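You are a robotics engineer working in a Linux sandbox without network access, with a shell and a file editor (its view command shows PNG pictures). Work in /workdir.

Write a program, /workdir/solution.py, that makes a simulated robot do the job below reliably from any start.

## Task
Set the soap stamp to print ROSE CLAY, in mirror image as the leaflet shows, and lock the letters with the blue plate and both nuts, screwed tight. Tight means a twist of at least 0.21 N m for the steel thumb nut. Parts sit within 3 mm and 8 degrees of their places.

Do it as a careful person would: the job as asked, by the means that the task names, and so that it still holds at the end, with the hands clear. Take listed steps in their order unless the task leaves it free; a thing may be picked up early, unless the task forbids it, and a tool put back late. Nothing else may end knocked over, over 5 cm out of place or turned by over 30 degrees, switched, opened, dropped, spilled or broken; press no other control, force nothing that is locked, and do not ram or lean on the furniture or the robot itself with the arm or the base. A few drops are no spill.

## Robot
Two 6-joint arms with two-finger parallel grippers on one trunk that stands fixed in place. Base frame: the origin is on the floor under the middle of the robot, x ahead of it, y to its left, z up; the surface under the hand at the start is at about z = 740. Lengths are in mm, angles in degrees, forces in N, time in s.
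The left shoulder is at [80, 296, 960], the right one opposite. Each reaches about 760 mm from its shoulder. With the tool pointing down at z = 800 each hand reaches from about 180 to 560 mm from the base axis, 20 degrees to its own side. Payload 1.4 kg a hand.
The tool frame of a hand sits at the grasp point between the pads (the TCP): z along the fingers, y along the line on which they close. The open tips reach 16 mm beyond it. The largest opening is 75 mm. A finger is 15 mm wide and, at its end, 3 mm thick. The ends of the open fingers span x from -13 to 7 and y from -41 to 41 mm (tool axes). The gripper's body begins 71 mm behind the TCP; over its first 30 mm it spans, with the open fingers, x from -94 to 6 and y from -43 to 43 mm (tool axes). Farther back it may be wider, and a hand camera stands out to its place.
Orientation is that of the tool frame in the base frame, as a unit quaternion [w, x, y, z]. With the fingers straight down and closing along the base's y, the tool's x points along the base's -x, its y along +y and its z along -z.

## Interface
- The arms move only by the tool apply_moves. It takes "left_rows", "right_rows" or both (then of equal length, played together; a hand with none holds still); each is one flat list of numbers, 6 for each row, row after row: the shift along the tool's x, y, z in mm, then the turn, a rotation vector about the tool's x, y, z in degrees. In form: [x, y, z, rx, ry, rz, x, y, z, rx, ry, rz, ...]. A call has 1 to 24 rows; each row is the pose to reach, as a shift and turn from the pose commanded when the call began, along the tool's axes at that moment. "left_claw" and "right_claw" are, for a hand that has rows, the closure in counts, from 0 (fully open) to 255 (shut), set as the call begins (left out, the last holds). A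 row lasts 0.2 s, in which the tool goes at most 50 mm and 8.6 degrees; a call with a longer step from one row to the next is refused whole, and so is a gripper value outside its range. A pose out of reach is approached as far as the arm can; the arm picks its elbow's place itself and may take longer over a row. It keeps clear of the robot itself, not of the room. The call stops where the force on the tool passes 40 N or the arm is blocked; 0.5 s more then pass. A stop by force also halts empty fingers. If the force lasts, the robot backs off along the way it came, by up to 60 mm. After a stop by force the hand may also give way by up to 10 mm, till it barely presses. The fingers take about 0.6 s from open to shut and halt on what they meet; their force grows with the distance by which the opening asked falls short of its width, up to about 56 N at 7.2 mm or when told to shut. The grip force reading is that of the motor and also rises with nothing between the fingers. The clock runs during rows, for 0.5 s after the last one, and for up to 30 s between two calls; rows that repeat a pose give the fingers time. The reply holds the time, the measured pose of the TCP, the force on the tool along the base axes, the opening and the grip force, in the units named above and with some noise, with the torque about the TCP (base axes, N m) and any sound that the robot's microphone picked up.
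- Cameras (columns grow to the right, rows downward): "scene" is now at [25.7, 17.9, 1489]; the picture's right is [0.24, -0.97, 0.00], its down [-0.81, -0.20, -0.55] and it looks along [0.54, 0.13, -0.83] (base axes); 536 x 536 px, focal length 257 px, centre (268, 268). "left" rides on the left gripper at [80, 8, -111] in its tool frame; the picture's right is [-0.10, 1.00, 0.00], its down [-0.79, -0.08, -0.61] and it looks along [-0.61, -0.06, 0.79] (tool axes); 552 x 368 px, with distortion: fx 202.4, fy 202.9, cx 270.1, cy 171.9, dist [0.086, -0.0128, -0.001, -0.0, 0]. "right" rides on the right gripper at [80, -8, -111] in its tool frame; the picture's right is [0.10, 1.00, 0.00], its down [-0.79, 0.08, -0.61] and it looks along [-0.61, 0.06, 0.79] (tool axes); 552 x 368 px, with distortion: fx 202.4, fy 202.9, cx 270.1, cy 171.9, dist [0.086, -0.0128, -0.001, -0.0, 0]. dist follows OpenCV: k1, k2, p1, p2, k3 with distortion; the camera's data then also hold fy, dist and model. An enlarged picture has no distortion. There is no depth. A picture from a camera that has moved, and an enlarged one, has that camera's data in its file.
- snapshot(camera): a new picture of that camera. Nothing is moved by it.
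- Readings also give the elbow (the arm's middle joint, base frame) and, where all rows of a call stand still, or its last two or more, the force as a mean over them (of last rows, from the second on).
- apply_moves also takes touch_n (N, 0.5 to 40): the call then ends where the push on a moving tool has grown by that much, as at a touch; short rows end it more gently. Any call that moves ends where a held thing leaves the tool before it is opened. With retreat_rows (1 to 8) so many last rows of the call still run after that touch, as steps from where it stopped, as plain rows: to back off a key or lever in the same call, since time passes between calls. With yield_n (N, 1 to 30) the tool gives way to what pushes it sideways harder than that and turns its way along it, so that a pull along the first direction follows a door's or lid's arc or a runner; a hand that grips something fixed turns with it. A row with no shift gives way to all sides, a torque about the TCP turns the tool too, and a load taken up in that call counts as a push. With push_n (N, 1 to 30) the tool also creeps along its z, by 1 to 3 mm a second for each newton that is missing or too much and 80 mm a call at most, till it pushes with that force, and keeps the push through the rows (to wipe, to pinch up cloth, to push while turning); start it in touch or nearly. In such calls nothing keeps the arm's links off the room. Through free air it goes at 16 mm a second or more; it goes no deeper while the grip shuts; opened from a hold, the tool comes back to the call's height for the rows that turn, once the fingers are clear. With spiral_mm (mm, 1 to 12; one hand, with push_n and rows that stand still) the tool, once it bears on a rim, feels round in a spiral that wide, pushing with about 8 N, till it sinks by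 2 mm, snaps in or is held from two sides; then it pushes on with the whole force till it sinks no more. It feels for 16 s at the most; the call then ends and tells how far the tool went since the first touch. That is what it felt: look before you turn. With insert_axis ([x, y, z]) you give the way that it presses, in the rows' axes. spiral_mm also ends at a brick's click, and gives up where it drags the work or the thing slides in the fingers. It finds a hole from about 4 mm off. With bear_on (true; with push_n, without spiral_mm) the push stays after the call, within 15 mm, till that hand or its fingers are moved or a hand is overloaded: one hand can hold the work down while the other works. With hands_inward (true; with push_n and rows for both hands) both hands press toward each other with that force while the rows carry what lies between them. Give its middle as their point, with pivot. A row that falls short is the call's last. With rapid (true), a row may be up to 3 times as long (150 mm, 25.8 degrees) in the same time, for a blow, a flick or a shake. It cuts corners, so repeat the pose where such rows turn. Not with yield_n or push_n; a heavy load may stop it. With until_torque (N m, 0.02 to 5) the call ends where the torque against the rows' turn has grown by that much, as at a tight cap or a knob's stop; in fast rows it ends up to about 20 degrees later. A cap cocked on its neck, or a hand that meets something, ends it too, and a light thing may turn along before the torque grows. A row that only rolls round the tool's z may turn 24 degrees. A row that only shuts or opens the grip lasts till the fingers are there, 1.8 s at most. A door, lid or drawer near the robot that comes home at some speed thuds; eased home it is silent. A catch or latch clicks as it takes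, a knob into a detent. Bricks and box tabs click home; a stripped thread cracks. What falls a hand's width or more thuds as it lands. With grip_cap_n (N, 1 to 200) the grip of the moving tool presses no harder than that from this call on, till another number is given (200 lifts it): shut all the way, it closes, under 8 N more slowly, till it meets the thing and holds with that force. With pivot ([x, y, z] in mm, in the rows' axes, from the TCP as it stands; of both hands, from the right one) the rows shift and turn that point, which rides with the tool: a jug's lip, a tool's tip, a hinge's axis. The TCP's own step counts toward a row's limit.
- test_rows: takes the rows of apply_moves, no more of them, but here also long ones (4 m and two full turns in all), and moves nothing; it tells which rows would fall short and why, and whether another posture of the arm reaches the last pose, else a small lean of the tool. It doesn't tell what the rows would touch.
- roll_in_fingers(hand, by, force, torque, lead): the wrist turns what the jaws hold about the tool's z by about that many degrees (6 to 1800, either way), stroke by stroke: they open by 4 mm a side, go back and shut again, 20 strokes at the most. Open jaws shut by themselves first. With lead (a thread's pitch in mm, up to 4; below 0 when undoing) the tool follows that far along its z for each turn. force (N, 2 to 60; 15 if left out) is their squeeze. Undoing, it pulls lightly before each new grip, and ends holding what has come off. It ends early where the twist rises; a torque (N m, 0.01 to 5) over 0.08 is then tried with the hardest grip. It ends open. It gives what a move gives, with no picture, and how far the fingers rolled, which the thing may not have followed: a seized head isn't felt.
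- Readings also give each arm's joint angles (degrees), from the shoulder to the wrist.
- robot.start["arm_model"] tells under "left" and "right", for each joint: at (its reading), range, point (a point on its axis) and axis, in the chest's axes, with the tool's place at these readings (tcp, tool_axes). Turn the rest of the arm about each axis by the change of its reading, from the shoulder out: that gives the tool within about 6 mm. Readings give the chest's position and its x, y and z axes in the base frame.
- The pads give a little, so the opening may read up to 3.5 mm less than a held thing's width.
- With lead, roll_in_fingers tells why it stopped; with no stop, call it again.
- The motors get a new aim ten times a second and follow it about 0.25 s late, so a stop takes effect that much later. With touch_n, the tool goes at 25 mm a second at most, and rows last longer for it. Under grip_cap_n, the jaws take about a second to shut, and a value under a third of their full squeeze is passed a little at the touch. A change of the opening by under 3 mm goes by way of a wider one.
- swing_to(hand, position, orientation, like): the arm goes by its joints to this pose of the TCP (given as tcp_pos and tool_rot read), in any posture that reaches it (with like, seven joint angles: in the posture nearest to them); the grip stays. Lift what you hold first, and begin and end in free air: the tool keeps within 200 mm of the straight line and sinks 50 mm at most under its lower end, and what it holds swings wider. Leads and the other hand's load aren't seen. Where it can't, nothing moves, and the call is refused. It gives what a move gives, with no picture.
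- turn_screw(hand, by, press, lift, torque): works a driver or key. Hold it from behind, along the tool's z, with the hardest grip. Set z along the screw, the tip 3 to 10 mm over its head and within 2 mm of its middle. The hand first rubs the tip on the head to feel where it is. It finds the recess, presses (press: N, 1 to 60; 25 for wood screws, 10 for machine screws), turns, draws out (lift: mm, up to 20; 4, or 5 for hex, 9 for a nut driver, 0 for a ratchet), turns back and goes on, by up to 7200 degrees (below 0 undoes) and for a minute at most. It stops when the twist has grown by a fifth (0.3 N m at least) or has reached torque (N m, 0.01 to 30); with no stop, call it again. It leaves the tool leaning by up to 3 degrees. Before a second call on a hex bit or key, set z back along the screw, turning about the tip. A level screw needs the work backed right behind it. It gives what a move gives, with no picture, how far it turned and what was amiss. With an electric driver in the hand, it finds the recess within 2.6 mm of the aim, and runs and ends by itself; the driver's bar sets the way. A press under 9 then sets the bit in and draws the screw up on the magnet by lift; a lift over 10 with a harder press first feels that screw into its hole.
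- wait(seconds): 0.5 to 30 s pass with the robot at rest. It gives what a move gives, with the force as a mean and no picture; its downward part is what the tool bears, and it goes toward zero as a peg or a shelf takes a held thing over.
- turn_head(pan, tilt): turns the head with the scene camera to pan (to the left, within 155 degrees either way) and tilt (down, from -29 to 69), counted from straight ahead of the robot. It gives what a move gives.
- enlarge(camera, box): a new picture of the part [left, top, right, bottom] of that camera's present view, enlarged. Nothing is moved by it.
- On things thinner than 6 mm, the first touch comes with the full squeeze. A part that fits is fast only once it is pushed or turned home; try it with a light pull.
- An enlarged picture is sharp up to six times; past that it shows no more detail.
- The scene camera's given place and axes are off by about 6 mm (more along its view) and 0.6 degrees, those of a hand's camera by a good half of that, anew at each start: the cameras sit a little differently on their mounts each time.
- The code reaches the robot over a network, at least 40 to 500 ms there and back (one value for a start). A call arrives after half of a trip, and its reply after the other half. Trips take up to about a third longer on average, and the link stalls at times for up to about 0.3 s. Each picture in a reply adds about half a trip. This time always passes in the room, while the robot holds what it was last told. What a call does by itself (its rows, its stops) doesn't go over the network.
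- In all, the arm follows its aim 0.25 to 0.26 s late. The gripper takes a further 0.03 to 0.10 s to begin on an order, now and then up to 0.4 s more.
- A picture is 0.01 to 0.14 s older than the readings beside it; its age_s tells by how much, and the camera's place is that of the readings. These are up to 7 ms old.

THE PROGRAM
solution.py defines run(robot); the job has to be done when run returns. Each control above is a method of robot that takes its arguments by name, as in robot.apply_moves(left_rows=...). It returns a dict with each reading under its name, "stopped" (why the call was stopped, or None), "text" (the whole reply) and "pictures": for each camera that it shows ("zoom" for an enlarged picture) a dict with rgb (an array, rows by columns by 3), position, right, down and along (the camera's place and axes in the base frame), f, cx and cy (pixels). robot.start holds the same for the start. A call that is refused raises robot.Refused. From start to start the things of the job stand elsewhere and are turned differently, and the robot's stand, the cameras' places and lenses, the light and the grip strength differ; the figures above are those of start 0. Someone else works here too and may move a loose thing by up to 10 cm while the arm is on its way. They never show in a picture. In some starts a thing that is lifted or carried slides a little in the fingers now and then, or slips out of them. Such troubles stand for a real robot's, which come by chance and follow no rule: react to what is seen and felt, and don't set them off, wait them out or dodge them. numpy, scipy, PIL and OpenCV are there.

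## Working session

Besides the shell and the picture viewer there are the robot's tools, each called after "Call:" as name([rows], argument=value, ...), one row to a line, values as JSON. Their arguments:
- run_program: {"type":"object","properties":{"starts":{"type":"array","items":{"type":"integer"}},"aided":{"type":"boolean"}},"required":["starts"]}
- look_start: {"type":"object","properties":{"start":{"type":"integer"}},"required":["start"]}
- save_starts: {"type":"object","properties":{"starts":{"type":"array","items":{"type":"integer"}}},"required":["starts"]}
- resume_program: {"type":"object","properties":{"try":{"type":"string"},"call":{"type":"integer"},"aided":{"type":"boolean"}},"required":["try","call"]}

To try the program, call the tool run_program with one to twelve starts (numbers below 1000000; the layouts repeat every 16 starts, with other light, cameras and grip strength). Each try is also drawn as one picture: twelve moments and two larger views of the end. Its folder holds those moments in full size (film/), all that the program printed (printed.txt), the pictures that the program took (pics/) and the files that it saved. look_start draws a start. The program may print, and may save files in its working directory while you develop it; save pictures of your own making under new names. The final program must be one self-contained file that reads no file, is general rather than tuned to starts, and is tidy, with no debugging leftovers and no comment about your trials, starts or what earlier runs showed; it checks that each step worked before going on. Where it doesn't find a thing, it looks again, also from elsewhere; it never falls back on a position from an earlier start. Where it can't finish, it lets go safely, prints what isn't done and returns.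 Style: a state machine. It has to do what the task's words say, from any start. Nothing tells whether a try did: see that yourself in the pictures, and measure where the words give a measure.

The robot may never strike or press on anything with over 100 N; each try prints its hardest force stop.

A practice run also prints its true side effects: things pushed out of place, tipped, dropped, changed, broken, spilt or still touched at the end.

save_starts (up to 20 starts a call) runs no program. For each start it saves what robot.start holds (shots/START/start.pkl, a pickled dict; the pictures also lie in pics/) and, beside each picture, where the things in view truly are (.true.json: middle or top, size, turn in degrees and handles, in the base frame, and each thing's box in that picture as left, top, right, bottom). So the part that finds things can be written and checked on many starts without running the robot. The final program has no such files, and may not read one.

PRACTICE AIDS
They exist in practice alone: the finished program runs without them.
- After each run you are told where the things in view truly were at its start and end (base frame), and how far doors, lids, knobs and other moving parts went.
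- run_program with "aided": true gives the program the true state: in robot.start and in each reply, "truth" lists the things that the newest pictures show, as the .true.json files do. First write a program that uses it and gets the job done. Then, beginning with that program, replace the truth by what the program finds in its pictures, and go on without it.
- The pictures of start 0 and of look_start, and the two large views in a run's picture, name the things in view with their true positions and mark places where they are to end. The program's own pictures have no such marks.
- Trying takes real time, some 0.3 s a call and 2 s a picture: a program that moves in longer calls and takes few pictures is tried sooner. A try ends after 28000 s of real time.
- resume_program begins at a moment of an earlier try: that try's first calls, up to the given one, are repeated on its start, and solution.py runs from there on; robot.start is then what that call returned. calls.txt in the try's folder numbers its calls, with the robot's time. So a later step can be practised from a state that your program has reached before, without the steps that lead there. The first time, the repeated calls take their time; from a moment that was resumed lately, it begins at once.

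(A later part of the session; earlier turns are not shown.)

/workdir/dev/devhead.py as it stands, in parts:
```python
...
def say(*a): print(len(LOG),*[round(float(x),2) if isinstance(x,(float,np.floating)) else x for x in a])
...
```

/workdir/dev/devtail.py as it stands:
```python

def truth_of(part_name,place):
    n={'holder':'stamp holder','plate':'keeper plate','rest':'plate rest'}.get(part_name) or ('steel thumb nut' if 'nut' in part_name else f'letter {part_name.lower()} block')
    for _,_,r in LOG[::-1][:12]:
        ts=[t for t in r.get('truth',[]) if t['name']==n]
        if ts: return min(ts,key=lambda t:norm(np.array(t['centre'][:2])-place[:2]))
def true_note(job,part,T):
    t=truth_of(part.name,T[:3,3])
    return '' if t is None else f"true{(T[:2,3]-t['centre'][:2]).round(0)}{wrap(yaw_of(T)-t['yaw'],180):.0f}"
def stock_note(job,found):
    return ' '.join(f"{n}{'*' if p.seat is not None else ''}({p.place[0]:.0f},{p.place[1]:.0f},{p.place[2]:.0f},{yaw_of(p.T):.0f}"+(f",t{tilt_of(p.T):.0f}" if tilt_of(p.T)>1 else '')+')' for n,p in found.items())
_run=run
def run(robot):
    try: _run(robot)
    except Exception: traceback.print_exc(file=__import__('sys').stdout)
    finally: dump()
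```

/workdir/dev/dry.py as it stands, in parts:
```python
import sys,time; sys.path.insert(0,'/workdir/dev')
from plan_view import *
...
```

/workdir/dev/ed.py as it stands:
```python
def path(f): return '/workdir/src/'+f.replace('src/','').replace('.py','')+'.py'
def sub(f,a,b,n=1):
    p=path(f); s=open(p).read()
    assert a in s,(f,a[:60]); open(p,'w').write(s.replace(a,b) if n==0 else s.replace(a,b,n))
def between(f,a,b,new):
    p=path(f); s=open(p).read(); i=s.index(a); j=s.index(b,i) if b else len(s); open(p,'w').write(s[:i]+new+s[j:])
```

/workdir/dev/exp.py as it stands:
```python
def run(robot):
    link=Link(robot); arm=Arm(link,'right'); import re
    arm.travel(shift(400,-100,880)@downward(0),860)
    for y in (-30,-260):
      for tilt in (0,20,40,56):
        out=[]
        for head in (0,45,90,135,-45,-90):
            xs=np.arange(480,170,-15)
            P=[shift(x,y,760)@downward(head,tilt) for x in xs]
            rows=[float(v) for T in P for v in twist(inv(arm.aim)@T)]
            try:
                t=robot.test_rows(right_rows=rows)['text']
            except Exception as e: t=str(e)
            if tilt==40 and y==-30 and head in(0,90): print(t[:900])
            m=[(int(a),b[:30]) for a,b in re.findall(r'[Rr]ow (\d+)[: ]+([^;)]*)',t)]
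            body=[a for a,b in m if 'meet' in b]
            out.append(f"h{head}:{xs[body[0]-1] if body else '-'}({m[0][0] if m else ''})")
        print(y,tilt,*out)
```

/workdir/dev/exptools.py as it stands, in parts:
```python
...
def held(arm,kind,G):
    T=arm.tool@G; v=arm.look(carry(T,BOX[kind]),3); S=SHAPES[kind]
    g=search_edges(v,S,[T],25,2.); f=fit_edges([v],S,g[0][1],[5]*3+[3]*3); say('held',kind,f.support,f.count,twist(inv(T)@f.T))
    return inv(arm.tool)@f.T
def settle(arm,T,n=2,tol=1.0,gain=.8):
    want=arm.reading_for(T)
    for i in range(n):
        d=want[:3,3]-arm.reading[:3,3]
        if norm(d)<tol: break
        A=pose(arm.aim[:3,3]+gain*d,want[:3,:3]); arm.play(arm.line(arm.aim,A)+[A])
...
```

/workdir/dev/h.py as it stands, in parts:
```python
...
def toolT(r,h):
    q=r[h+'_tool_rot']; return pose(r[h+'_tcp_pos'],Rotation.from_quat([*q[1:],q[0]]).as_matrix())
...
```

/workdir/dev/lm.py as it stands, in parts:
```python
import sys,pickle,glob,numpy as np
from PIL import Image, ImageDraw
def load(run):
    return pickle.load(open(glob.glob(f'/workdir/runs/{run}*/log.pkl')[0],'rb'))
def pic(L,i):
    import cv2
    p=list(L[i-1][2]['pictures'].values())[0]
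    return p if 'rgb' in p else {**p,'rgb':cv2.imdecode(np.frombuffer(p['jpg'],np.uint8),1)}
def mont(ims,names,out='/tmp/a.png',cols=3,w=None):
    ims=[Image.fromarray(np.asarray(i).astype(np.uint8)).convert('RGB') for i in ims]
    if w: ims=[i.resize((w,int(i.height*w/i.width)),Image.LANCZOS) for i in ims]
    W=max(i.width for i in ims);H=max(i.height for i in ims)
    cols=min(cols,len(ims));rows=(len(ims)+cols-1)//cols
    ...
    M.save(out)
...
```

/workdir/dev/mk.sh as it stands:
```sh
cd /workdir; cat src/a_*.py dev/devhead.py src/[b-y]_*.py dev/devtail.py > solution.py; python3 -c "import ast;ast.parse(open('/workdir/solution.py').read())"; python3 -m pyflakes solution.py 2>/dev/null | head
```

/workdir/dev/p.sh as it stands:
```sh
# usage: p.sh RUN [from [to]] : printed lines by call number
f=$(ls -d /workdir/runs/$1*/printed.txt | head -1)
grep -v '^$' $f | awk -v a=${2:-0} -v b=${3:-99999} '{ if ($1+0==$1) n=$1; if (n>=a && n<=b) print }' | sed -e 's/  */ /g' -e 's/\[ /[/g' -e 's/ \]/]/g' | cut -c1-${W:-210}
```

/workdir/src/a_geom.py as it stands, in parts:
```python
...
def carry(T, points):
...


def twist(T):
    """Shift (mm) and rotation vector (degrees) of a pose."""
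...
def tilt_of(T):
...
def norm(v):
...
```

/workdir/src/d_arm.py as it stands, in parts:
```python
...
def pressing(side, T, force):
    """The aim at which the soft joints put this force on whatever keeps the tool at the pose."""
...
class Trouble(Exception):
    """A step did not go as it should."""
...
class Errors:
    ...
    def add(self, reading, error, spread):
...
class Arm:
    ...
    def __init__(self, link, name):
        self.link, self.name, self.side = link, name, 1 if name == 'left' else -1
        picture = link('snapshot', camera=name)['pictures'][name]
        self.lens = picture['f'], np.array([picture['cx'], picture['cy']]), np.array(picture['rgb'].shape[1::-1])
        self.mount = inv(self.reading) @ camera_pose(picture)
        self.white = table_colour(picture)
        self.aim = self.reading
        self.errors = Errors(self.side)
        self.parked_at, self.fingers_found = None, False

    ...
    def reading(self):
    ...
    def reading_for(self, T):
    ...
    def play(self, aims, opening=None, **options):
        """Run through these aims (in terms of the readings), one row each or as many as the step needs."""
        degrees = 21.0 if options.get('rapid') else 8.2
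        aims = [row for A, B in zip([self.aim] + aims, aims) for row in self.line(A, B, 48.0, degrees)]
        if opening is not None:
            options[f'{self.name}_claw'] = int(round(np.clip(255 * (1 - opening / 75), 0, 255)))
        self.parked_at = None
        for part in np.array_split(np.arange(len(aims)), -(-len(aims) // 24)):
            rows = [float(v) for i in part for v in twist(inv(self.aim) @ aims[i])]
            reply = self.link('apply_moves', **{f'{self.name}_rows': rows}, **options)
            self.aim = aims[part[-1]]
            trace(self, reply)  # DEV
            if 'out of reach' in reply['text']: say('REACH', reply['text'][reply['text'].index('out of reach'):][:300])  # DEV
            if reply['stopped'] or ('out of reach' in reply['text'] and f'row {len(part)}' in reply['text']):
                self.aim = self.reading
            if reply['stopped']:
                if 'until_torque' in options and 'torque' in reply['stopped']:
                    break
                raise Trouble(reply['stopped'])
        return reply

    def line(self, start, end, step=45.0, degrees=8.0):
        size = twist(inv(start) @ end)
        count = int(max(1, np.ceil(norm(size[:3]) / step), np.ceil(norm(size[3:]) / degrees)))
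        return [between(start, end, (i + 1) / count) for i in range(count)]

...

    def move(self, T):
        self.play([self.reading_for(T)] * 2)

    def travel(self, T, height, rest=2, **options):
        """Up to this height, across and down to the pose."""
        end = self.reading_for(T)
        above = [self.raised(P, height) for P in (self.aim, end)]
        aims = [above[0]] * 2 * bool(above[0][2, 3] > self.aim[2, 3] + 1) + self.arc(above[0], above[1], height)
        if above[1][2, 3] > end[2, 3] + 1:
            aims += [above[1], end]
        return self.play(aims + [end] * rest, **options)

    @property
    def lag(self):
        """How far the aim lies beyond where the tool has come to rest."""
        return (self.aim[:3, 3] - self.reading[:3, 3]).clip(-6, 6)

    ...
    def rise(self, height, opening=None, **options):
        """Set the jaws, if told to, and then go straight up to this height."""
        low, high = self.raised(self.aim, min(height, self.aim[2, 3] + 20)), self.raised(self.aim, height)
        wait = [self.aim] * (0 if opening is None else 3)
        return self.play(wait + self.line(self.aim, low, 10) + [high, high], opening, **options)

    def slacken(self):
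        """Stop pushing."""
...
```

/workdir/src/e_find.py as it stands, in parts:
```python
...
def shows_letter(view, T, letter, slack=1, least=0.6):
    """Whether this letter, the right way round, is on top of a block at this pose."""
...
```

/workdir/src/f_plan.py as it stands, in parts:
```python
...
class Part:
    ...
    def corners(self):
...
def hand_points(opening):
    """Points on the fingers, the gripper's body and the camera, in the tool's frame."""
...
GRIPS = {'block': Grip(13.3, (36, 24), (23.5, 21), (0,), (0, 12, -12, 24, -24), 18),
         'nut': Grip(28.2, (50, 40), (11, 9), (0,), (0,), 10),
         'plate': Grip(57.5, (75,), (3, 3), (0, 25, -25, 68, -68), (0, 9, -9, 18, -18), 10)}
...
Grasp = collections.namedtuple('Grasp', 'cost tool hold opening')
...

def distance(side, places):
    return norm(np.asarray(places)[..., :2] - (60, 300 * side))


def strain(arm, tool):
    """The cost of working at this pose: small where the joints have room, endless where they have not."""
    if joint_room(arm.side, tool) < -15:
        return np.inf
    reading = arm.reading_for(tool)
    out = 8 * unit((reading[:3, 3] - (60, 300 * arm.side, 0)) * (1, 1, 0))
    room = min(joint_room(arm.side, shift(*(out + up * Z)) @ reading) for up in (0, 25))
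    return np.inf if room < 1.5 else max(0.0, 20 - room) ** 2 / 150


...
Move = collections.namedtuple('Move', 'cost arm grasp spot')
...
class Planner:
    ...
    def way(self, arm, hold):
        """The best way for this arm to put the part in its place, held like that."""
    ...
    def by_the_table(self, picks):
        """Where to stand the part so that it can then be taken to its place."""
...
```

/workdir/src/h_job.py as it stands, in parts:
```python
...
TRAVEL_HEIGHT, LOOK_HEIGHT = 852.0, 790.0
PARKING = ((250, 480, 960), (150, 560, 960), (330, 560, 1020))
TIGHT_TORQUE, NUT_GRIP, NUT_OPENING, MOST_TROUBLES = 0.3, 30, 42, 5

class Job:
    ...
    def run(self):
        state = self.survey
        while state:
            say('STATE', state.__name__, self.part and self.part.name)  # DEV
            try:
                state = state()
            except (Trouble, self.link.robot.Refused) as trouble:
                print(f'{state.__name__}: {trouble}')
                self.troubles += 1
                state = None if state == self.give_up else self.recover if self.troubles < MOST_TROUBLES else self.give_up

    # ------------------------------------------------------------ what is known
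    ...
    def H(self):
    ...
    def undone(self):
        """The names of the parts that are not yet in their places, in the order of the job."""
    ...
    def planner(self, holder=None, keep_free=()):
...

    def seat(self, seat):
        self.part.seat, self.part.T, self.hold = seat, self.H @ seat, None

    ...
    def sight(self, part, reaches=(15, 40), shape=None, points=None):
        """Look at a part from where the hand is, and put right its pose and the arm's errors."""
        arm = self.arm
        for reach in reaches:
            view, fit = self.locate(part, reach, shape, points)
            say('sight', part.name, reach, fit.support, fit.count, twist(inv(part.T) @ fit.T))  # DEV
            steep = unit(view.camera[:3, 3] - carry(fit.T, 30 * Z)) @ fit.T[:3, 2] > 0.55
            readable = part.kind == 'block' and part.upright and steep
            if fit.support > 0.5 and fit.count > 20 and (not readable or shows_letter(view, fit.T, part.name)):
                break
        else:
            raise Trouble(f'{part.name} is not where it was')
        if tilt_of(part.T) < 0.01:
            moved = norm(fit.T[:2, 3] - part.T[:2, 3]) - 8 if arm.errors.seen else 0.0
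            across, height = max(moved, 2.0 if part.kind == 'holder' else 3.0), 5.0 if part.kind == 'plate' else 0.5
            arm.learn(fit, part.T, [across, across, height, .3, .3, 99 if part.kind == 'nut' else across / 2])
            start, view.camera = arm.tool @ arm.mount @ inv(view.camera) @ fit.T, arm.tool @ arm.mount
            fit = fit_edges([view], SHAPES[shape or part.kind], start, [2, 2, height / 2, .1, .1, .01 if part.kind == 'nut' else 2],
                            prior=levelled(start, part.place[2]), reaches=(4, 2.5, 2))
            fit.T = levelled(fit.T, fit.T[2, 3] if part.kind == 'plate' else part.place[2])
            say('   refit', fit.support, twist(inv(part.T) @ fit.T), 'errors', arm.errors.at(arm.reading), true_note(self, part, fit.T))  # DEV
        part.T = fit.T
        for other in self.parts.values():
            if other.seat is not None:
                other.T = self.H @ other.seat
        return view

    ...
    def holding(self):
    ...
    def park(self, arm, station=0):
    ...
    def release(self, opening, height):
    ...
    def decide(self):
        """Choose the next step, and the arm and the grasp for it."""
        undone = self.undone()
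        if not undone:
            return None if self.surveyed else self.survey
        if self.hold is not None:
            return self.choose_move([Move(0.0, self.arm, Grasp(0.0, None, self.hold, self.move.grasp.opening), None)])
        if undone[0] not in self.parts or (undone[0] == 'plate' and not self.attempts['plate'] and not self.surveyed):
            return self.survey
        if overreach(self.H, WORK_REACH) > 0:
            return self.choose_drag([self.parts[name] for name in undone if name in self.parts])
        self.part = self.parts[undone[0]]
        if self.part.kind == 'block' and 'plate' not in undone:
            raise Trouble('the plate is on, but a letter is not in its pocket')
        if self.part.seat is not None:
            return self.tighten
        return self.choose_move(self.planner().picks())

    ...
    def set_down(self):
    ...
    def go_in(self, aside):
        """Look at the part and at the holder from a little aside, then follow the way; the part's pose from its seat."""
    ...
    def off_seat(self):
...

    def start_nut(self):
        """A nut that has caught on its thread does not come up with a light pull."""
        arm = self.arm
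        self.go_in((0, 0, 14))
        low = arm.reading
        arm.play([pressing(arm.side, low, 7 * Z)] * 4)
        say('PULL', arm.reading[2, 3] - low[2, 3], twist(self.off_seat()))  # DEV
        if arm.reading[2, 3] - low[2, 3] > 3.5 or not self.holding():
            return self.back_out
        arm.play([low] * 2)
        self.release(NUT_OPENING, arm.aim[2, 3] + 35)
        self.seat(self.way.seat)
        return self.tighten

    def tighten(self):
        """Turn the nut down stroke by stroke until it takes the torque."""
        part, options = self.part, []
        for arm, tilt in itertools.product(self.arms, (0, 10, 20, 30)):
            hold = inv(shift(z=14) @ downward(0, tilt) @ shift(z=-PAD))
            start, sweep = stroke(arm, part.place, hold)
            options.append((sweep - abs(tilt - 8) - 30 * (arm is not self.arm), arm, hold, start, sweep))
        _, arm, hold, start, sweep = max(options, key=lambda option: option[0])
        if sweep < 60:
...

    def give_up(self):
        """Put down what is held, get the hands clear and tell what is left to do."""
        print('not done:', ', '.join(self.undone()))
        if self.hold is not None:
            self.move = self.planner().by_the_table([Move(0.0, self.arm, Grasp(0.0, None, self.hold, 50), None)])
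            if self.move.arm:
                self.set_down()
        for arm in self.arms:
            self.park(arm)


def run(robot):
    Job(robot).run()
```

```bash
cd /workdir && python3 - <<'E'
import sys; sys.path.insert(0,'dev')
from lm import *
import glob,re
seen=set()
for run in ['018_start7','018_start10','020_start7','020_start10','019_start7']:
    L=load(run)
    for i,(c,a,r) in enumerate(L,1):
        t=r.get('text','')
        if c!='apply_moves': continue
        tail=t[t.find('head pan, tilt'):].split('\n',1)[1] if '\n' in t[t.find('head pan, tilt'):] else ''
        k=re.sub(r'[-\d.]+','N',tail)[:150]
        if k not in seen:
            seen.add(k); print(run,i,len(a.get('left_rows',a.get('right_rows',[])))//6, repr(tail[:420]), '|', r['stopped'])
E
sh dev/p.sh 020_start10 1 60 | grep -v 'letter [ROSECLAY] .*brass\|innov\|refit'
```

```text
018_start7 3 2 '' | None
018_start10 458 13 'stops so far: 1, the hardest at 40 N\nstopped in row 13 (left hand): the force on the tool passed its limit at 40 N (the readings are from after the stop); the commanded pose is now the measured one' | stopped in row 13 (left hand): the force on the tool passed its limit at 40 N (the readings are from after the stop); the commanded pose is now the measured one
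018_start10 459 4 'stops so far: 1, the hardest at 40 N' | None
018_start10 669 5 'stops so far: 1, the hardest at 40 N\nstopped in row 5 (left hand): the held thing left the tool; the commanded pose is now the measured one' | stopped in row 5 (left hand): the held thing left the tool; the commanded pose is now the measured one
020_start10 26 5 'stops so far: 1\nstopped in row 5 (left hand): the arm was blocked; the commanded pose is now the measured one' | stopped in row 5 (left hand): the arm was blocked; the commanded pose is now the measured one
020_start10 27 7 'stops so far: 1' | None
019_start7 71 14 'stopped in row 8 (left hand): the torque grew by the amount asked; the commanded pose is now the measured one' | stopped in row 8 (left hand): the torque grew by the amount asked; the commanded pose is now the measured one
2 STATE survey None
3 2.3s l n8 {'left_claw': 0} [249.9 481.1 959.] err [-0.1 1.1 -1.] [0. 0.2 -0.2] F [1.5 0.9 1.1] op 75.0 
4 fingers left [6.51 3.68 -5.76 -0.01 -0. 0.] 0.99
5 5.1s r n10 {'right_claw': 0} [248.4 -483.2 960.] err [-1.6 -3.2 0.] [-0.2 0.3 -0.2] F [3.6 -4.1 2.7] op 75.0 
6 fingers right [-2.61 1.8 0.28 0.01 -0. -0.] 1.0
16 plate 0.99 [-200.59 89.09 16.4 0.51 -0.13 -53.7]
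16 SURVEY holder(529,80,740,140) plate(626,-117,756,86) rest(626,-117,740,86) K(467,343,740,-89) T(597,343,740,-89) Y(574,217,740,-137) C(430,316,740,149) E(475,261,740,-82) O(625,214,740,18) R(503,330,740,131)
16 STATE decide None
16 STATE drag None
17 13.9s l n16 {} [513. 87.6 869.2] err [-2.5 0.9 4.2] [-0.2 -0.1 -0.3] F [-2.6 1. 0.3] op 75.0 
18 sight holder 45 0.96 214 [-22.78 0.68 13.43 -1.55 6.51 0.52]
18 STATE decide None
18 STATE drag None
19 18.0s l n14 {'left_claw': 153} [473.3 128.4 816.8] err [-0.4 0.1 3.1] [-0. -0.6 0.3] F [0. -0.3 1.3] op 29.5 
20 sight holder 15 0.86 206 [0.17 0.92 0.05 -1.06 0.81 -0.07]
21 20.0s l n6 {} [475. 127.7 781.2] err [1.3 -0.4 2.5] [-0.2 -0.2 -0.2] F [-0.3 0.7 -0.7] op 29.5 
22 21.4s l n3 {'grip_cap_n': 200, 'left_claw': 255} [472.1 128.6 779.5] err [-1.5 0.5 0.7] [-0.1 0.3 -0.2] F [0.6 -0.1 0.6] op 7.6 
23 23.3s l n7 {} [461.7 134. 779.2] err [81.1 -52.9 19.5] [-10.8 -18. -3.7] F [10.8 -9.1 0.5] op 8.2 
23 DRAG [-8.09 5.87 0.] [-12.65 11.88 0.] [-2.29 -3.03 -0.74] -1.64
24 24.9s l n5 {} [414.5 165.3 777.6] err [85.4 -55.4 15.1] [-12. -18.3 -3.5] F [10. -7.7 2.7] op 7.5 
24 DRAG [-10.12 7.77 0.] [1.98 4.07 0.] [-1.16 0.31 0.09] -4.16
25 26.4s l n5 {} [387.4 186.7 778.8] err [91.5 -58.1 13.8] [-12.7 -18.9 -3.8] F [10.9 -8. 1.7] op 7.3 
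25 DRAG [-9.8 8.43 0.] [-3.22 6.21 0.] [-1.58 -0.54 -0.2] -2.7
26 28.5s l n5 {} [362.1 212.7 782.6] err [105.5 -57.3 14.9] [-13. -21.7 -3.9] F [1. 0.1 2.3] op 7.3 stopped in row 5 (left hand): the arm was blocked; the commanded pose is now the measured {'stops so far': 1}
drag: stopped in row 5 (left hand): the arm was blocked; the commanded pose is now the measured one
26 STATE recover None
27 30.6s l n7 {'left_claw': 196} [356.7 213. 838.9] err [-6.2 0.6 -7.2] [0.3 2. 0.3] F [0.6 0.4 -0.2] op 17.4 {'stops so far': 1}
27 STATE survey None
28 34.4s l n16 {'left_claw': 0} [247.7 479.1 958.9] err [-2.3 -1. -1.5] [-0.3 2.3 0.1] F [0.1 0. -1.] op 75.0 {'stops so far': 1}
38 plate 0.99 [-319.4 144.46 16.26 0.56 -0.14 -62.32]
38 SURVEY holder(428,173,740,149) plate(626,-117,756,86) rest(626,-117,740,86) K(467,343,740,-90) T(597,343,740,-89) Y(574,217,740,-137) C(430,316,740,149) E(475,261,740,-82) O(625,214,740,18) R(503,330,740,131
38 STATE decide None
38 MOVE R left 0.09 tilt 19.99 None
38 STATE pick R
39 42.4s l n12 {'left_claw': 133} [491.3 335.4 798.4] err [-8.6 2.6 -9.5] [0.1 1.7 0.2] F [-1.3 0.2 1.6] op 36.0 {'stops so far': 1}
40 sight R 15 0.76 65 [10.56 -2.06 -0.38 0.48 0.57 -0.21]
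41 44.4s l n6 {} [495.3 335.3 773.5] err [-8.5 1.2 -6.7] [0.3 1.4 0.1] F [0.3 0.6 1.2] op 36.0 {'stops so far': 1}
42 45.3s l n2 {} [494.7 337.1 772.5] err [-9.1 1.6 -7.7] [0.3 1.6 0.2] F [-1.6 -0.7 0.6] op 36.0 {'stops so far': 1}
43 46.3s l n2 {} [494.7 337.1 772.5] err [-9.1 1.9 -7.7] [0.3 1.6 0.2] F [-1. -0.6 0.6] op 36.0 {'stops so far': 1}
44 48.4s l n7 {'grip_cap_n': 200, 'left_claw': 255} [496. 336.7 831.4] err [-8.7 1.4 -13.1] [0.4 2.4 0.] F [-1.8 -0.3 -1.2] op 13.0 {'stops so far': 1}
44 STATE deliver R
44 STATE set_letter R
45 51.2s l n11 {} [372.5 182. 818.] err [-10.7 1.3 -8.5] [0. 2.2 0.2] F [-1.1 0.6 1.4] op 13.0 {'stops so far': 1}
46 held R 0.87 38 [2.76 -0.1 0.37 -0.09 1.39 -0.16] open 13.0
47 sight holder 12 0.86 158 [1.04 3.22 7.53 -0.65 0.13 0.44]
48 53.0s l n4 {} [381.2 179. 803.4] err [-10.3 3. -7.5] [-0.1 1.9 -0.2] F [0.4 -0.2 0.9] op 13.0 {'stops so far': 1}
49 sight holder 8 0.79 144 [0.41 1.38 0.25 -0.39 -0.17 -0.2]
49 hover est-plan [5.2 -0.2 -1.4] true-est [-0.8 -0.4 -0.7] tilt 15/14
50 57.6s l n19 {} [389.6 171.5 780.3] err [13.5 -6.7 10.9] [-1.5 -3. 0.] F [1.5 -0.8 8.2] op 13.0 {'stops so far': 1}
50 SUNK [1.77 1.75 -2.96 0.44 -0.97 0.08]
51 58.5s l n2 {} [390.1 171.8 781.5] err [0.5 0.3 1.3] [-0.2 -0.1 0.1] F [-0.9 1.1 2.4] op 13.0 {'stops so far': 1}
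52 60.9s l n8 {'left_claw': 180} [382.2 175.3 822.6] err [-7.1 3.6 -8.3] [0.6 1.9 0.3] F [-0.4 -0.2 0.] op 22.1 {'stops so far': 1}
53 sight holder 8 0.98 167 [0.18 -0.24 -2.35 0.3 -0.11 -0.]
53 STATE decide R
53 MOVE O left 0.32 tilt 20.01 None
53 STATE pick O
54 64.6s l n13 {'left_claw': 133} [605.6 212.2 793.6] err [-9.2 -1.7 -14.8] [0. 2.1 -0.1] F [-0.8 -0. -0.5] op 36.1 {'stops so far': 1}
55 sight O 15 0.79 66 [5.4 2.63 1.67 -0.28 -0.86 0.68]
55 STATE decide O
55 MOVE O left 0.48 tilt 30.0 None
55 STATE pick O
56 67.1s l n8 {'left_claw': 133} [617.3 214.8 800.7] err [-4.2 0.3 -7.1] [-0.2 0.9 0.2] F [3.6 -0.3 1.5] op 36.1 {'stops so far': 1}
57 sight O 15 0.8 66 [-3.88 -1.07 0.63 0.06 -0.8 -0.32]
58 69.0s l n6 {} [616.4 213.9 772.1] err [-7.2 1. -7.6] [-0.2 1.6 0.2] F [0.4 0.7 0.9] op 36.1 {'stops so far': 1}
59 70.0s l n2 {} [617.1 212.9 770.3] err [-8.2 0.8 -9.5] [-0.1 1.7 0.1] F [-8.8 2.8 0.9] op 36.1 {'stops so far': 1}
60 70.9s l n2 {} [617.4 213.3 770.8] err [-7.9 0.9 -9.] [-0.1 1.7 0.3] F [-0.1 0.4 0.1] op 36.1 {'stops so far': 1}
```

```bash
cd /workdir && python3 - <<'E'
import sys; sys.path.insert(0,'dev')
from h import *
L=load('020_start7')
for i,(c,a,r) in enumerate(L,1):
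    t=r.get('text','')
    if 'reach' in t: 
        print(i,t[t.find('head pan'):][:600])
        T=toolT(r,'right'); print(T[:3,3], tilt_of(T)); P=carry(T,hand_points(30)); print(P[P[:,0].argmin()], r['right_elbow'])
E
sh dev/p.sh 020_start7 0 9999 | grep -v 'letter [ROSECLAY] .*brass\|innov\|refit' | tail -32; cat dev/exp.py | head -40
```

```text
56 head pan, tilt: [4.1, 58.0]
[322.7 -30.6 848.7] 132.70253676382873
[169.39 -59.74 864.98] [107.0, -224.9, 1215.1]
109 STATE set_down S
110 156.1s r n16 {} [323.7 -21.7 850.2] err [-1.5 2.4 41.4] [-0.4 0.6 0.1] F [0.3 1.5 0.4] op 12.9 
111 held S 0.85 30 [-0.06 0.06 -0.05 0.07 0.01 -0.06] open 12.9
112 158.6s r n7 {} [324.2 -25.1 804.] err [-2.7 1.6 42.1] [-0.3 0.4 -0.1] F [0.9 1.3 -0.1] op 12.9 
113 159.7s r n2 {} [325.4 -25.7 802.7] err [-2.6 0.1 40.8] [-0.3 0.4 -0.1] F [-1. 2. 1.3] op 12.9 
114 160.7s r n2 {} [325.5 -24.3 803.3] err [-2.4 0. 41.4] [-0.1 0.4 -0.] F [-0.5 -0.6 0.5] op 12.9 
set_down: S does not get down to the table
114 STATE recover S
115 161.8s r n2 {} [323.4 -27.3 842.3] err [-2.1 -3. 39.] [-0.4 0.4 0.2] F [-0.8 -0.5 -1.6] op 12.9 
116 163.3s r n4 {} [323.2 -26.7 888.] err [-2.2 -2.4 36.7] [-0.6 0.5 -0.] F [0.4 -0.8 -0.9] op 12.9 
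116 STATE survey S
117 167.0s r n15 {} [250.4 -480.6 997.4] err [0.5 -0.6 37.4] [-0.3 0. -0.3] F [5.5 -2.2 2.] op 12.9 
127 plate 0.99 [-273.63 -203.02 9.82 -0.39 0.18 18.94]
127 SURVEY holder(289,156,740,89) plate(482,-121,756,108) rest(482,-121,740,108) R*(273,185,751,89) O*(272,166,751,89) C(546,448,740,-2) K(469,353,740,-89) T(600,354,740,-89) L(563,-24,740,-135) A(436,210,740,1
127 STATE decide S
127 MOVE S right 2.81 tilt 44.05 [332.31 -24. 740. 0. 0. 0.]
127 STATE deliver S
127 STATE set_down S
128 177.4s r n16 {} [323.2 -21.7 849.8] err [-2.1 2.5 40.9] [-0.3 0.5 0.1] F [0.2 0.9 1.1] op 12.9 
129 held S 0.86 30 [-0.08 -0. -0.06 0.02 0.09 -0.04] open 12.9
130 179.8s r n7 {} [325.3 -27. 804.6] err [-2.1 -0.3 42.7] [-0.3 0.4 0.] F [-1. 1. 1.] op 12.9 
131 180.9s r n2 {} [325.8 -26.1 802.5] err [-1.7 -2.2 40.6] [-0.3 0.4 0.1] F [0.3 1.7 -1.1] op 12.9 
132 182.0s r n2 {} [325.6 -23.4 802.3] err [-1.5 -1.4 40.4] [-0.2 0.4 0.2] F [-0.8 -1.2 -1.2] op 12.9 
set_down: S does not get down to the table
132 STATE give_up S
not done: S, E, C, L, A, Y, plate, nut 1, nut 2
133 184.7s r n8 {} [324.5 -25.5 850.5] err [-0.9 -1.3 41.6] [-0.3 0.4 0.1] F [-0.1 -0.4 0.8] op 12.9 
134 held S 0.96 30 [-0.01 0.03 -0. 0.02 0.01 0.02] open 12.9
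135 187.2s r n7 {} [323.5 -23.7 803.4] err [-2.8 -0.8 41.5] [-0.2 0.4 0.1] F [-0.9 -3.4 1.] op 12.9 
136 188.4s r n2 {} [324.5 -24.6 802.2] err [-3.6 -1.2 40.3] [-0.3 0.5 0.] F [-0.9 -0.7 0.8] op 12.9 
137 189.4s r n2 {} [325. -24.4 802.1] err [-4. -1.3 40.2] [-0.3 0.5 0.] F [-1. -1.2 -0.4] op 12.9 
give_up: S does not get down to the table
def run(robot):
    link=Link(robot); arm=Arm(link,'right'); import re
    arm.travel(shift(400,-100,880)@downward(0),860)
    for y in (-30,-260):
      for tilt in (0,20,40,56):
        out=[]
        for head in (0,45,90,135,-45,-90):
            xs=np.arange(480,170,-15)
            P=[shift(x,y,760)@downward(head,tilt) for x in xs]
            rows=[float(v) for T in P for v in twist(inv(arm.aim)@T)]
            try:
                t=robot.test_rows(right_rows=rows)['text']
            except Exception as e: t=str(e)
            if tilt==40 and y==-30 and head in(0,90): print(t[:900])
            m=[(int(a),b[:30]) for a,b in re.findall(r'[Rr]ow (\d+)[: ]+([^;)]*)',t)]
            body=[a for a,b in m if 'meet' in b]
            out.append(f"h{head}:{xs[body[0]-1] if body else '-'}({m[0][0] if m else ''})")
        print(y,tilt,*out)
```

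```bash
cd /workdir && python3 - <<'E'
import sys; sys.path.insert(0,'dev')
from h import *
L=load('020_start7')
for i,(c,a,r) in enumerate(L,1):
    t=r.get('text','')
    if 'reach' in t: 
        print(i,repr(t[-900:])); print({k:v for k,v in r.items() if 'reach' in k or 'reach' in str(v)[:200]})
E
sh dev/p.sh 020_start7 45 66 | grep -v 'letter [ROSECLAY] .*brass\|innov\|refit'; grep -v '^$' runs/021_start7/printed.txt | head -20 | cut -c1-900
```

```text
56 "58.8]\nleft_tool_rot: [0.014, -0.015, 0.999, -0.025]\nleft_ft_force: [-0.6, -1.3, -0.6]\nleft_wrist_torque: [-0.02, -0.05, -0.03]\nleft_opening: 75.0\nleft_grip_force: 0.0\nleft_joint angles: [-37.9, 6.2, 0.0, 102.7, 71.6, 86.7, -36.2]\nleft_elbow: [98.1, 330.0, 1221.9]\nright_tcp_pos: [322.7, -30.6, 848.7]\nright_tool_rot: [0.401, 0.005, 0.916, -0.01]\nright_ft_force: [-1.4, -2.4, -1.6]\nright_wrist_torque: [0.06, -0.05, -0.06]\nright_opening: 13.1\nright_grip_force: 57.4\nright_joint angles: [58.1, 15.0, 0.0, 127.1, 9.2, 129.4, 48.2]\nright_elbow: [107.0, -224.9, 1215.1]\nright hand out of reach, approached as far as the arm can: row 10 (row 10: the arm would meet the robot's body; short by 42.0 mm and 0.0 degrees)\nright joints allow a turn about the tool's z of: [70.0, -170.0]\nchest position: [0.1, 0.0, 960.1]\nchest axes: [[1.0, 0.0, 0.0], [0.0, 1.0, 0.0], [0.0, 0.0, 1.0]]\nhead pan, tilt: [4.1, 58.0]"
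{'right hand out of reach, approached as far as the arm can': "row 10 (row 10: the arm would meet the robot's body; short by 42.0 mm and 0.0 degrees)"}
45 sight holder 8 0.84 182 [-0.11 0.4 0.2 0.2 -0. -0.11]
45 hover est-plan [1. -1.6 0.4] true-est [1. -0.3 -0.5] tilt 17/15
46 71.9s r n19 {} [272.6 161.4 784.5] err [7.5 13.1 23.4] [3.6 -1.7 -0.] F [-1.1 -1.4 6.1] op 12.9 
46 SUNK [-2.11 -0.41 0.12 -0.04 0.34 -0.04]
47 73.1s r n2 {} [271.7 163.1 786.1] err [-0.9 1.7 1.6] [0.2 -0.1 0.1] F [6.3 9.4 -0.3] op 12.9 
48 76.4s r n8 {'right_claw': 180} [271.4 160.9 831.] err [-1.1 -0.5 -3.5] [-0.1 0.1 0.] F [0.5 0.1 -0.2] op 21.9 
49 sight holder 8 0.93 169 [-0.18 -0.17 0.29 -0.11 0.2 0.13]
49 STATE decide O
49 MOVE S right 4.13 tilt 48.0 [332.31 -24. 740. 0. 0. 0.]
49 STATE pick S
50 81.3s r n17 {'right_claw': 133} [641.5 -11. 806.4] err [-0.7 -0.6 0.5] [0.3 0.1 0.] F [-2.7 -1.5 1.4] op 36.0 
51 sight S 15 0.93 74 [1.87 1.54 -0.84 0.1 -1.04 -0.31]
52 83.9s r n7 {} [645.1 -10.1 774.2] err [1.6 -0.8 3.8] [0.1 -0.2 -0.1] F [-0.3 0.1 0.4] op 36.0 
53 85.0s r n2 {} [642.5 -10.4 768.5] err [1.2 -1.3 1.5] [0.1 -0.2 -0.1] F [3.8 1.7 -0.5] op 36.0 
54 86.1s r n2 {} [641.1 -9.5 768.] err [-0.5 -1. -1.4] [-0.1 0.1 -0.] F [-1.9 -1.3 -0.7] op 36.0 
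55 88.8s r n9 {'grip_cap_n': 200, 'right_claw': 255} [639.2 -11.3 844.5] err [-2.4 -2.7 -8.6] [-0.7 1.1 0.] F [0.4 0.1 -1.7] op 13.1 
55 STATE deliver S
55 STATE set_down S
56 91.5s r n12 {} [321.3 -25. 848.] err [-1.1 -1. 40.1] [-0.5 0.6 -0.1] F [-1.4 -2.4 -1.6] op 13.1 {'right hand out of reach, approached as far as the arm can': "row 10 (row 10: the arm would meet the robot's b
56 REACH out of reach, approached as far as the arm can: row 10 (row 10: the arm would meet the robot's body; short by 42.0 mm and 0.0 degrees)
right joints allow a turn about the tool's z of: [70.0, -170.0]
chest position: [0.1, 0.0, 960.1]
chest axes: [[1.0, 0.0, 0.0], [0.0, 1.0, 0.0], [0.0, 0.0, 1.0]]
hea
57 held S 0.84 37 [-0.66 0.39 -0.24 0.4 -3.99 -0.14] open 13.1
58 94.0s r n7 {} [324.4 -22.3 804.1] err [-1.8 1. 42.3] [-0. -0.1 0.2] F [-0.6 0.4 -0.2] op 13.1 
59 95.1s r n2 {} [325. -23.8 803.3] err [-1.9 1.4 41.5] [0. -0.1 0.] F [0.1 1.4 -0.6] op 13.1 
60 96.2s r n2 {} [324.9 -25. 802.6] err [-2.1 0.7 40.8] [-0.2 -0.1 -0.] F [-0.5 0.5 0.3] op 13.1 
set_down: S does not get down to the table
60 STATE recover S
61 97.3s r n2 {} [322.8 -26.9 841.8] err [-2.1 -1.9 39.2] [-0. 0.3 0.1] F [1.6 1.3 -1.6] op 13.1 
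62 98.9s r n5 {} [322.7 -27.2 888.] err [-2.1 -2.2 36.7] [-0.4 0.5 -0.] F [0.2 0. -2.3] op 13.1 
62 STATE survey S
63 102.6s r n15 {} [249.8 -480.3 998.9] err [-0.1 -0.3 38.9] [0. 0.1 -0.2] F [-0.5 -0.1 -1.] op 13.1 
2   1.9s r n5 {} [398.6 -98.5 882.3] err [-1.4  1.5  2.3] [-0.2  0.2 -0. ] F [-4.4 -1.9 -0.5] op 75.0  
-30 0 h0:-(1) h45:-(1) h90:210(19) h135:270(15) h-45:195(20) h-90:-(2)
-30 20 h0:285(14) h45:255(16) h90:210(19) h135:240(17) h-45:270(15) h-90:-(1)
right hand would fall short: row 12, 13, 14, 15, 16, 17, 18, 19, 20, 21 (row 12: the arm would meet the robot's body; short by 6.0 mm and 0.0 degrees; no clear posture reaches the last pose from here)
right hand would fall short: row 19, 20, 21 (row 19: the arm would meet the robot's body; short by 17.0 mm and 0.0 degrees; no clear posture reaches the last pose from here)
-30 40 h0:315(12) h45:270(15) h90:210(19) h135:-(1) h-45:270(15) h-90:-(1)
-30 56 h0:285(14) h45:240(17) h90:210(19) h135:-(1) h-45:-(12) h-90:-(1)
-260 0 h0:195(20) h45:210(19) h90:210(19) h135:-(1) h-45:195(20) h-90:210(19)
-260 20 h0:300(13) h45:255(16) h90:210(19) h135:-(1) h-45:270(15) h-90:210(19)
-260 40 h0:315(12) h45:270(15) h90:210(19) h135:-(1) h-45:270(15) h-90:-(12)
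-260 56 h0:-(12) h45:-(15) h90:-(14) h135:-(1) h-45:255(16) h-90:-(1)
```

```bash
cd /workdir && cat > /tmp/e1.py <<'E'
import sys; sys.path.insert(0,'/workdir/dev')
from ed import *
sub('d_arm',"""        self.aim = self.reading
        self.errors""","""        self.aim, self.rests = self.reading, 1
        self.errors""")
between('d_arm',"            if reply['stopped'] or ('out of reach'","            if reply['stopped']:\n                if 'until","""            if reply['stopped'] or 'out of reach' in reply['text']:
                self.aim, self.rests = self.reading if reply['stopped'] else self.aim, 0
""")
sub('d_arm',"""    def line(self, start""","""    def settle(self):
        \"\"\"Stops shift the aim. It is found again as the mean of the places where the free tool comes to rest.\"\"\"
        off = norm(self.reading[:3, 3] - self.aim[:3, 3])
        self.rests = 1 if off > 12 else min(self.rests + 1, 6)
        self.aim = between(self.aim, self.reading, 1 / self.rests)
        return off

    def line(self, start""")
between('d_arm',"    def move(self, T):","    def travel(","")
sub('d_arm',"""        return self.play(aims + [end] * rest, **options)
""","""        self.play(aims + [end] * rest, **options)
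        if self.settle() > 12:
            self.play([end] * 3)
            if self.settle() > 12:
                raise Trouble('the hand does not get there')
""")
sub('d_arm',"""        return self.play(wait + self.line(self.aim, low, 10) + [high, high], opening, **options)
""","""        self.play(wait + self.line(self.aim, low, 10) + [high, high], opening, **options)
        self.settle()
""")
sub('d_arm',"[:300])  # DEV","[:130])  # DEV")
sub('f_plan',"""    reading = arm.reading_for(tool)
    out =""","""    reading = arm.reading_for(tool)
    if (carry(reading, HAND_CORNERS)[:, ::2] < TRUNK_FRONT).all(1).any():
        return np.inf
    out =""")
sub('f_plan',"""def distance(side""","""HAND_CORNERS = np.vstack([corners((-105, -43, -101), (6, 43, -71)), corners((68, -32, -123), (92, 32, -99))])
TRUNK_FRONT = (180, 860)  # x and z within which no part of a hand can go


def distance(side""")
between('h_job',"    def start_nut(self):","    def tighten(self):",'''    def start_nut(self):
        """A nut that has caught on its thread does not follow a light pull up and outward."""
        arm = self.arm
        self.go_in((0, 0, 14))
        low = arm.reading
        pulled = [pressing(arm.side, low, 5.5 * Z + out * np.sign(self.way.seat[0, 3]) * self.H[:3, 0]) for out in (0, 5)]
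        arm.play([pulled[0]] * 3 + arm.line(*pulled, 8) + [pulled[1]] * 2)
        asked, followed = ((T[:3, 3] - low[:3, 3]) * (1, 1, 0) for T in (pulled[1], arm.reading))
        say('PULL', asked, arm.reading[:3, 3] - low[:3, 3], followed @ asked / (asked @ asked), twist(self.off_seat()))  # DEV
        if followed @ asked > 0.45 * (asked @ asked) or norm(self.off_seat()[:2, 3]) > 12 or not self.holding():
            return self.back_out
        arm.play([low] * 2)
        self.release(NUT_OPENING, arm.aim[2, 3] + 35)
        self.seat(self.way.seat)
        return self.tighten

''')
sub('h_job',"""            if fit.support > 0.5 and fit.count > 20 and (not readable or shows_letter(view, fit.T, part.name)):""",
"""            if fit.support > (0.5 if arm.errors.seen else 0.65) and fit.count > 20 \\
                    and (not readable or shows_letter(view, fit.T, part.name, least=0.35)):""")
between('h_job',"    def give_up(self):","def run(robot)",'''    def give_up(self):
        """Tell what is left to do, and put down what is held."""
        print('not done:', ', '.join(self.undone()))
        if self.hold is not None:
            self.move = self.planner().by_the_table([self.as_held()])
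            if self.move.arm:
                self.set_down()
        return self.withdraw

    def withdraw(self):
        if self.arm is not None and self.arm.parked_at is None:
            self.release(min(75, self.arm.opening + 12), TRAVEL_HEIGHT)
        for arm in self.arms:
            self.park(arm)


''')
sub('h_job',"""                state = None if state == self.give_up else self.recover if self.troubles < MOST_TROUBLES else self.give_up
""","""                endings = {self.give_up: self.withdraw, self.withdraw: None}
                state = endings.get(state, self.recover if self.troubles < MOST_TROUBLES else self.give_up)
""")
sub('h_job',"[Move(0.0, self.arm, Grasp(0.0, None, self.hold, self.move.grasp.opening), None)]","[self.as_held()]")
sub('h_job',"""    def seat(self, seat):""","""    def as_held(self):
        return Move(0.0, self.arm, Grasp(0.0, None, self.hold, GRIPS[self.part.kind].openings[0]), None)

    def seat(self, seat):""")
sub('h_job',"0.3, 30, 42, 5","0.3, 30, 42, 7")
E
python3 /tmp/e1.py && sh dev/mk.sh && grep -n "\.move(" src/*.py; time python3 dev/dry.py 7 13 1 6 2>&1 | tail
```

```text
7 3s R:lt30w-12(2.3) O:rt20(0.1) S:rt48w12>T(4.1) S:rt20(0.1) E:lt20(0.1) C:lt10(1.7) L:rt30>T(3.1) L:lt20(0.1) A:lt20(0.1) Y:lt30>T(3.1) Y:rt20(0.1) plate:rt10o-2(0.5) nut 1:lt10(0.0) nut 2:lt10(0.0)
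13 3s R:lt10w24(3.1) O:lt48>T(3.7) O:lt20(0.1) S:lt20(0.1) E:lt20(0.1) C:lt10(0.3) L:lt20w12(0.7) A:lt20(0.1) Y:lt56>T(4.0) Y:lt20(0.1) plate:lt40w9o-7>T(4.2) plate:rt0o-0(0.4) nut 1:rt10(0.0) nut 2:lt30(2.8)
1 4s R:lt40>T(3.4) R:lt20(0.1) O:lt20(0.1) S:lt20(0.1) E:lt20(0.1) C:lt10w-12(1.0) L:lt40>T(4.1) L:lt20(0.1) A:lt20(0.1) Y:lt30(0.5) plate:rt10o2>T(3.0) plate:lt0o0(0.4) nut 1:lt40>T(3.6) nut 1:lt10(0.0) nut 2:rt40>T(3.6) nut 2:lt10(0.0)
6 5s R:lt20>T(0.6) DRAGl100/-1c0.5 R:lt20(0.1) O:lt20(0.4) S:rt40>T(3.6) S:lt20(0.1) E:lt20(0.1) C:lt10(0.4) L:lt20>T(2.7) L:lt20(0.1) A:lt30(0.5) Y:lt20(0.1) plate:rt30o6>T(3.7) plate:lt0o-0(0.4) nut 1:lt10(0.0) nut 2:lt10(0.0)
real	0m15.363s
user	0m14.574s
sys	0m0.101s
```

Call:
run_program(starts=[0,5,10,14], aided=true)

```text
start 0: the program ran to its end; ended at 731 s after 387 calls; force stops 0; side effects: none; picture: runs/022_start0/film.png
truly, at the start (base frame, mm): stamp holder middle [565.0, 152.0, 759.0], turned 90.0 degrees; letter r block middle [550.0, 373.0, 755.0], turned -109.0 degrees; letter o block middle [680.0, 208.0, 755.0], turned 131.0 degrees; letter s block middle [631.0, 174.0, 755.0], turned 50.0 degrees; letter e block middle [510.0, 340.0, 755.0], turned -8.0 degrees; letter c block middle [556.0, 308.0, 755.0], turned 47.0 degrees; letter l block middle [383.0, 390.0, 755.0], turned -76.0 degrees; letter a block middle [409.0, 178.0, 755.0], turned 66.0 degrees; letter y block middle [665.0, 18.0, 755.0], turned -50.0 degrees; keeper plate middle [517.0, -99.0, 759.0], turned -124.0 degrees; steel thumb nut middle [420.0, 128.0, 749.0], turned -55.0 degrees; steel thumb nut middle [450.0, 45.0, 749.0], turned -165.0 degrees; letter k block middle [468.0, 395.0, 755.0],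 turned -90.0 degrees; plate rest middle [517.0, -99.0, 748.0], turned -124.0 degrees; letter t block middle [598.0, 395.0, 755.0], turned -90.0 degrees
truly, at the end (base frame, mm): stamp holder middle [461.0, 265.0, 759.0], turned 132.0 degrees; letter o block middle [441.0, 260.0, 766.0], turned 132.0 degrees; letter s block middle [454.0, 246.0, 766.0], turned -48.0 degrees; letter e block middle [467.0, 232.0, 766.0], turned 132.0 degrees; letter c block middle [454.0, 297.0, 766.0], turned 132.0 degrees; letter l block middle [466.0, 283.0, 766.0], turned 132.0 degrees; letter a block middle [479.0, 269.0, 766.0], turned 132.0 degrees; keeper plate middle [461.0, 264.0, 766.0], turned -48.0 degrees; steel thumb nut middle [413.0, 318.0, 778.0], turned 24.0 degrees; steel thumb nut middle [509.0, 211.0, 778.0], turned -98.0 degrees; letter k block middle [468.0, 395.0, 755.0], turned -90.0 degrees; letter t block middle [598.0, 395.0, 755.0], turned -90.0 degrees

start 5: the program ran to its end; ended at 616 s after 300 calls; force stops 0; side effects: none; picture: runs/022_start5/film.png
truly, at the start (base frame, mm): stamp holder middle [423.0, -97.0, 759.0], turned -18.0 degrees; letter r block middle [449.0, 106.0, 755.0], turned -7.0 degrees; letter o block middle [642.0, 429.0, 755.0], turned 156.0 degrees; letter s block middle [537.0, 116.0, 755.0], turned 79.0 degrees; letter e block middle [628.0, 200.0, 755.0], turned 27.0 degrees; letter c block middle [568.0, 256.0, 755.0], turned -11.0 degrees; letter l block middle [614.0, 269.0, 755.0], turned 166.0 degrees; letter a block middle [522.0, 316.0, 755.0], turned -159.0 degrees; letter y block middle [502.0, 74.0, 755.0], turned -161.0 degrees; keeper plate middle [624.0, -56.0, 759.0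], turned -105.0 degrees; steel thumb nut middle [522.0, 174.0, 749.0], turned -115.0 degrees; steel thumb nut middle [380.0, -202.0, 749.0], turned 149.0 degrees; letter k block middle [468.0, 345.0, 755.0], turned -90.0 degrees; plate rest middle [624.0, -56.0, 748.0], turned -105.0 degrees; letter t block middle [598.0, 345.0, 755.0], turned -90.0 degrees
truly, at the end (base frame, mm): stamp holder middle [423.0, -98.0, 759.0], turned -18.0 degrees; letter r block middle [455.0, -90.0, 766.0], turned -18.0 degrees; letter o block middle [437.0, -84.0, 766.0], turned 162.0 degrees; letter s block middle [419.0, -79.0, 766.0], turned 163.0 degrees; letter e block middle [401.0, -73.0, 766.0], turned -17.0 degrees; letter c block middle [444.0, -122.0, 766.0], turned -18.0 degrees; letter l block middle [426.0, -116.0, 766.0], turned -18.0 degrees; letter a block middle [409.0, -111.0, 766.0], turned -18.0 degrees; letter y block middle [390.0, -105.0, 766.0], turned -18.0 degrees; keeper plate middle [422.0, -98.0, 766.0], turned 162.0 degrees; steel thumb nut middle [491.0, -120.0, 778.0], turned 163.0 degrees; steel thumb nut middle [354.0, -75.0, 778.0], turned -98.0 degrees; letter k block middle [468.0, 345.0, 755.0], turned -90.0 degrees; letter t block middle [598.0, 345.0, 755.0], turned -90.0 degrees

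start 10: the program ran to its end; ended at 166 s after 148 calls; force stops 0; side effects: none; picture: runs/022_start10/film.png
truly, at the start (base frame, mm): stamp holder middle [529.0, 83.0, 759.0], turned 140.0 degrees; letter r block middle [503.0, 332.0, 755.0], turned 131.0 degrees; letter o block middle [625.0, 217.0, 755.0], turned -162.0 degrees; letter s block middle [676.0, 65.0, 755.0], turned 112.0 degrees; letter e block middle [475.0, 264.0, 755.0], turned -83.0 degrees; letter c block middle [431.0, 318.0, 755.0], turned 149.0 degrees; letter l block middle [348.0, 121.0, 755.0], turned 81.0 degrees; letter a block middle [589.0, 381.0, 755.0], turned 133.0 degrees; letter y block middle [575.0, 220.0, 755.0], turned -136.0 degrees; keeper plate middle [627.0, -114.0, 759.0], turned -94.0 degrees; steel thumb nut middle [332.0, -103.0, 749.0], turned 43.0 degrees; steel thumb nut middle [477.0, -155.0, 749.0], turned 154.0 degrees; letter k block middle [468.0, 345.0, 755.0], turned -90.0 degrees; letter t block middle [598.0, 345.0, 755.0], turned -90.0 degrees; plate rest middle [627.0, -114.0, 748.0], turned -94.0 degrees
truly, at the end (base frame, mm): stamp holder middle [426.0, 177.0, 759.0], turned 148.0 degrees; letter r block middle [393.0, 177.0, 766.0], turned 148.0 degrees; letter o block middle [409.0, 167.0, 766.0], turned 147.0 degrees; letter s block middle [355.0, 56.0, 749.0], turned 27.0 degrees; letter e block middle [475.0, 264.0, 755.0], turned -83.0 degrees; letter c block middle [431.0, 318.0, 755.0], turned 149.0 degrees; letter l block middle [348.0, 121.0, 755.0], turned 81.0 degrees; letter y block middle [575.0, 220.0, 755.0], turned -136.0 degrees; keeper plate middle [627.0, -114.0, 759.0], turned -94.0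 degrees; steel thumb nut middle [332.0, -103.0, 749.0], turned 43.0 degrees; steel thumb nut middle [477.0, -155.0, 749.0], turned 154.0 degrees; letter k block middle [468.0, 345.0, 755.0], turned -90.0 degrees; letter t block middle [598.0, 345.0, 755.0], turned -90.0 degrees

start 14: the program ran to its end; ended at 715 s after 336 calls; force stops 1, the hardest at 40 N; side effects: none; picture: runs/022_start14/film.png
truly, at the start (base frame, mm): stamp holder middle [457.0, 39.0, 759.0], turned 90.0 degrees; letter r block middle [531.0, 168.0, 755.0], turned 85.0 degrees; letter o block middle [623.0, 48.0, 755.0], turned 53.0 degrees; letter s block middle [590.0, -48.0, 755.0], turned -179.0 degrees; letter e block middle [648.0, 96.0, 755.0], turned 51.0 degrees; letter c block middle [674.0, 37.0, 755.0], turned 6.0 degrees; letter l block middle [491.0, 201.0, 755.0], turned -83.0 degrees; letter a block middle [430.0, 249.0, 755.0], turned -151.0 degrees; letter y block middle [356.0, 101.0, 755.0], turned 52.0 degrees; keeper plate middle [545.0, -194.0, 759.0], turned -65.0 degrees; steel thumb nut middle [644.0, -122.0, 749.0], turned -15.0 degrees; steel thumb nut middle [363.0, -223.0, 749.0], turned 131.0 degrees; letter k block middle [468.0, 295.0, 755.0], turned -90.0 degrees; plate rest middle [545.0, -194.0, 748.0], turned -65.0 degrees; letter t block middle [598.0, 295.0, 755.0], turned -90.0 degrees
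truly, at the end (base frame, mm): stamp holder middle [457.0, 39.0, 759.0], turned 90.0 degrees; letter r block middle [440.0, 68.0, 766.0], turned 90.0 degrees; letter o block middle [440.0, 49.0, 766.0], turned -90.0 degrees; letter s block middle [440.0, 30.0, 766.0], turned -90.0 degrees; letter e block middle [440.0, 11.0, 766.0], turned 90.0 degrees; letter c block middle [474.0, 68.0, 766.0], turned 90.0 degrees; letter l block middle [474.0, 49.0, 766.0], turned 90.0 degrees; letter a block middle [474.0, 30.0, 766.0], turned 90.0 degrees; letter y block middle [474.0, 11.0, 766.0], turned 90.0 degrees; keeper plate middle [457.0, 39.0, 766.0], turned 90.0 degrees; steel thumb nut middle [457.0, 111.0, 778.0], turned -123.0 degrees; steel thumb nut middle [457.0, -33.0, 778.0], turned -118.0 degrees; letter k block middle [468.0, 295.0, 755.0], turned -90.0 degrees; letter t block middle [598.0, 295.0, 755.0], turned -90.0 degrees
```

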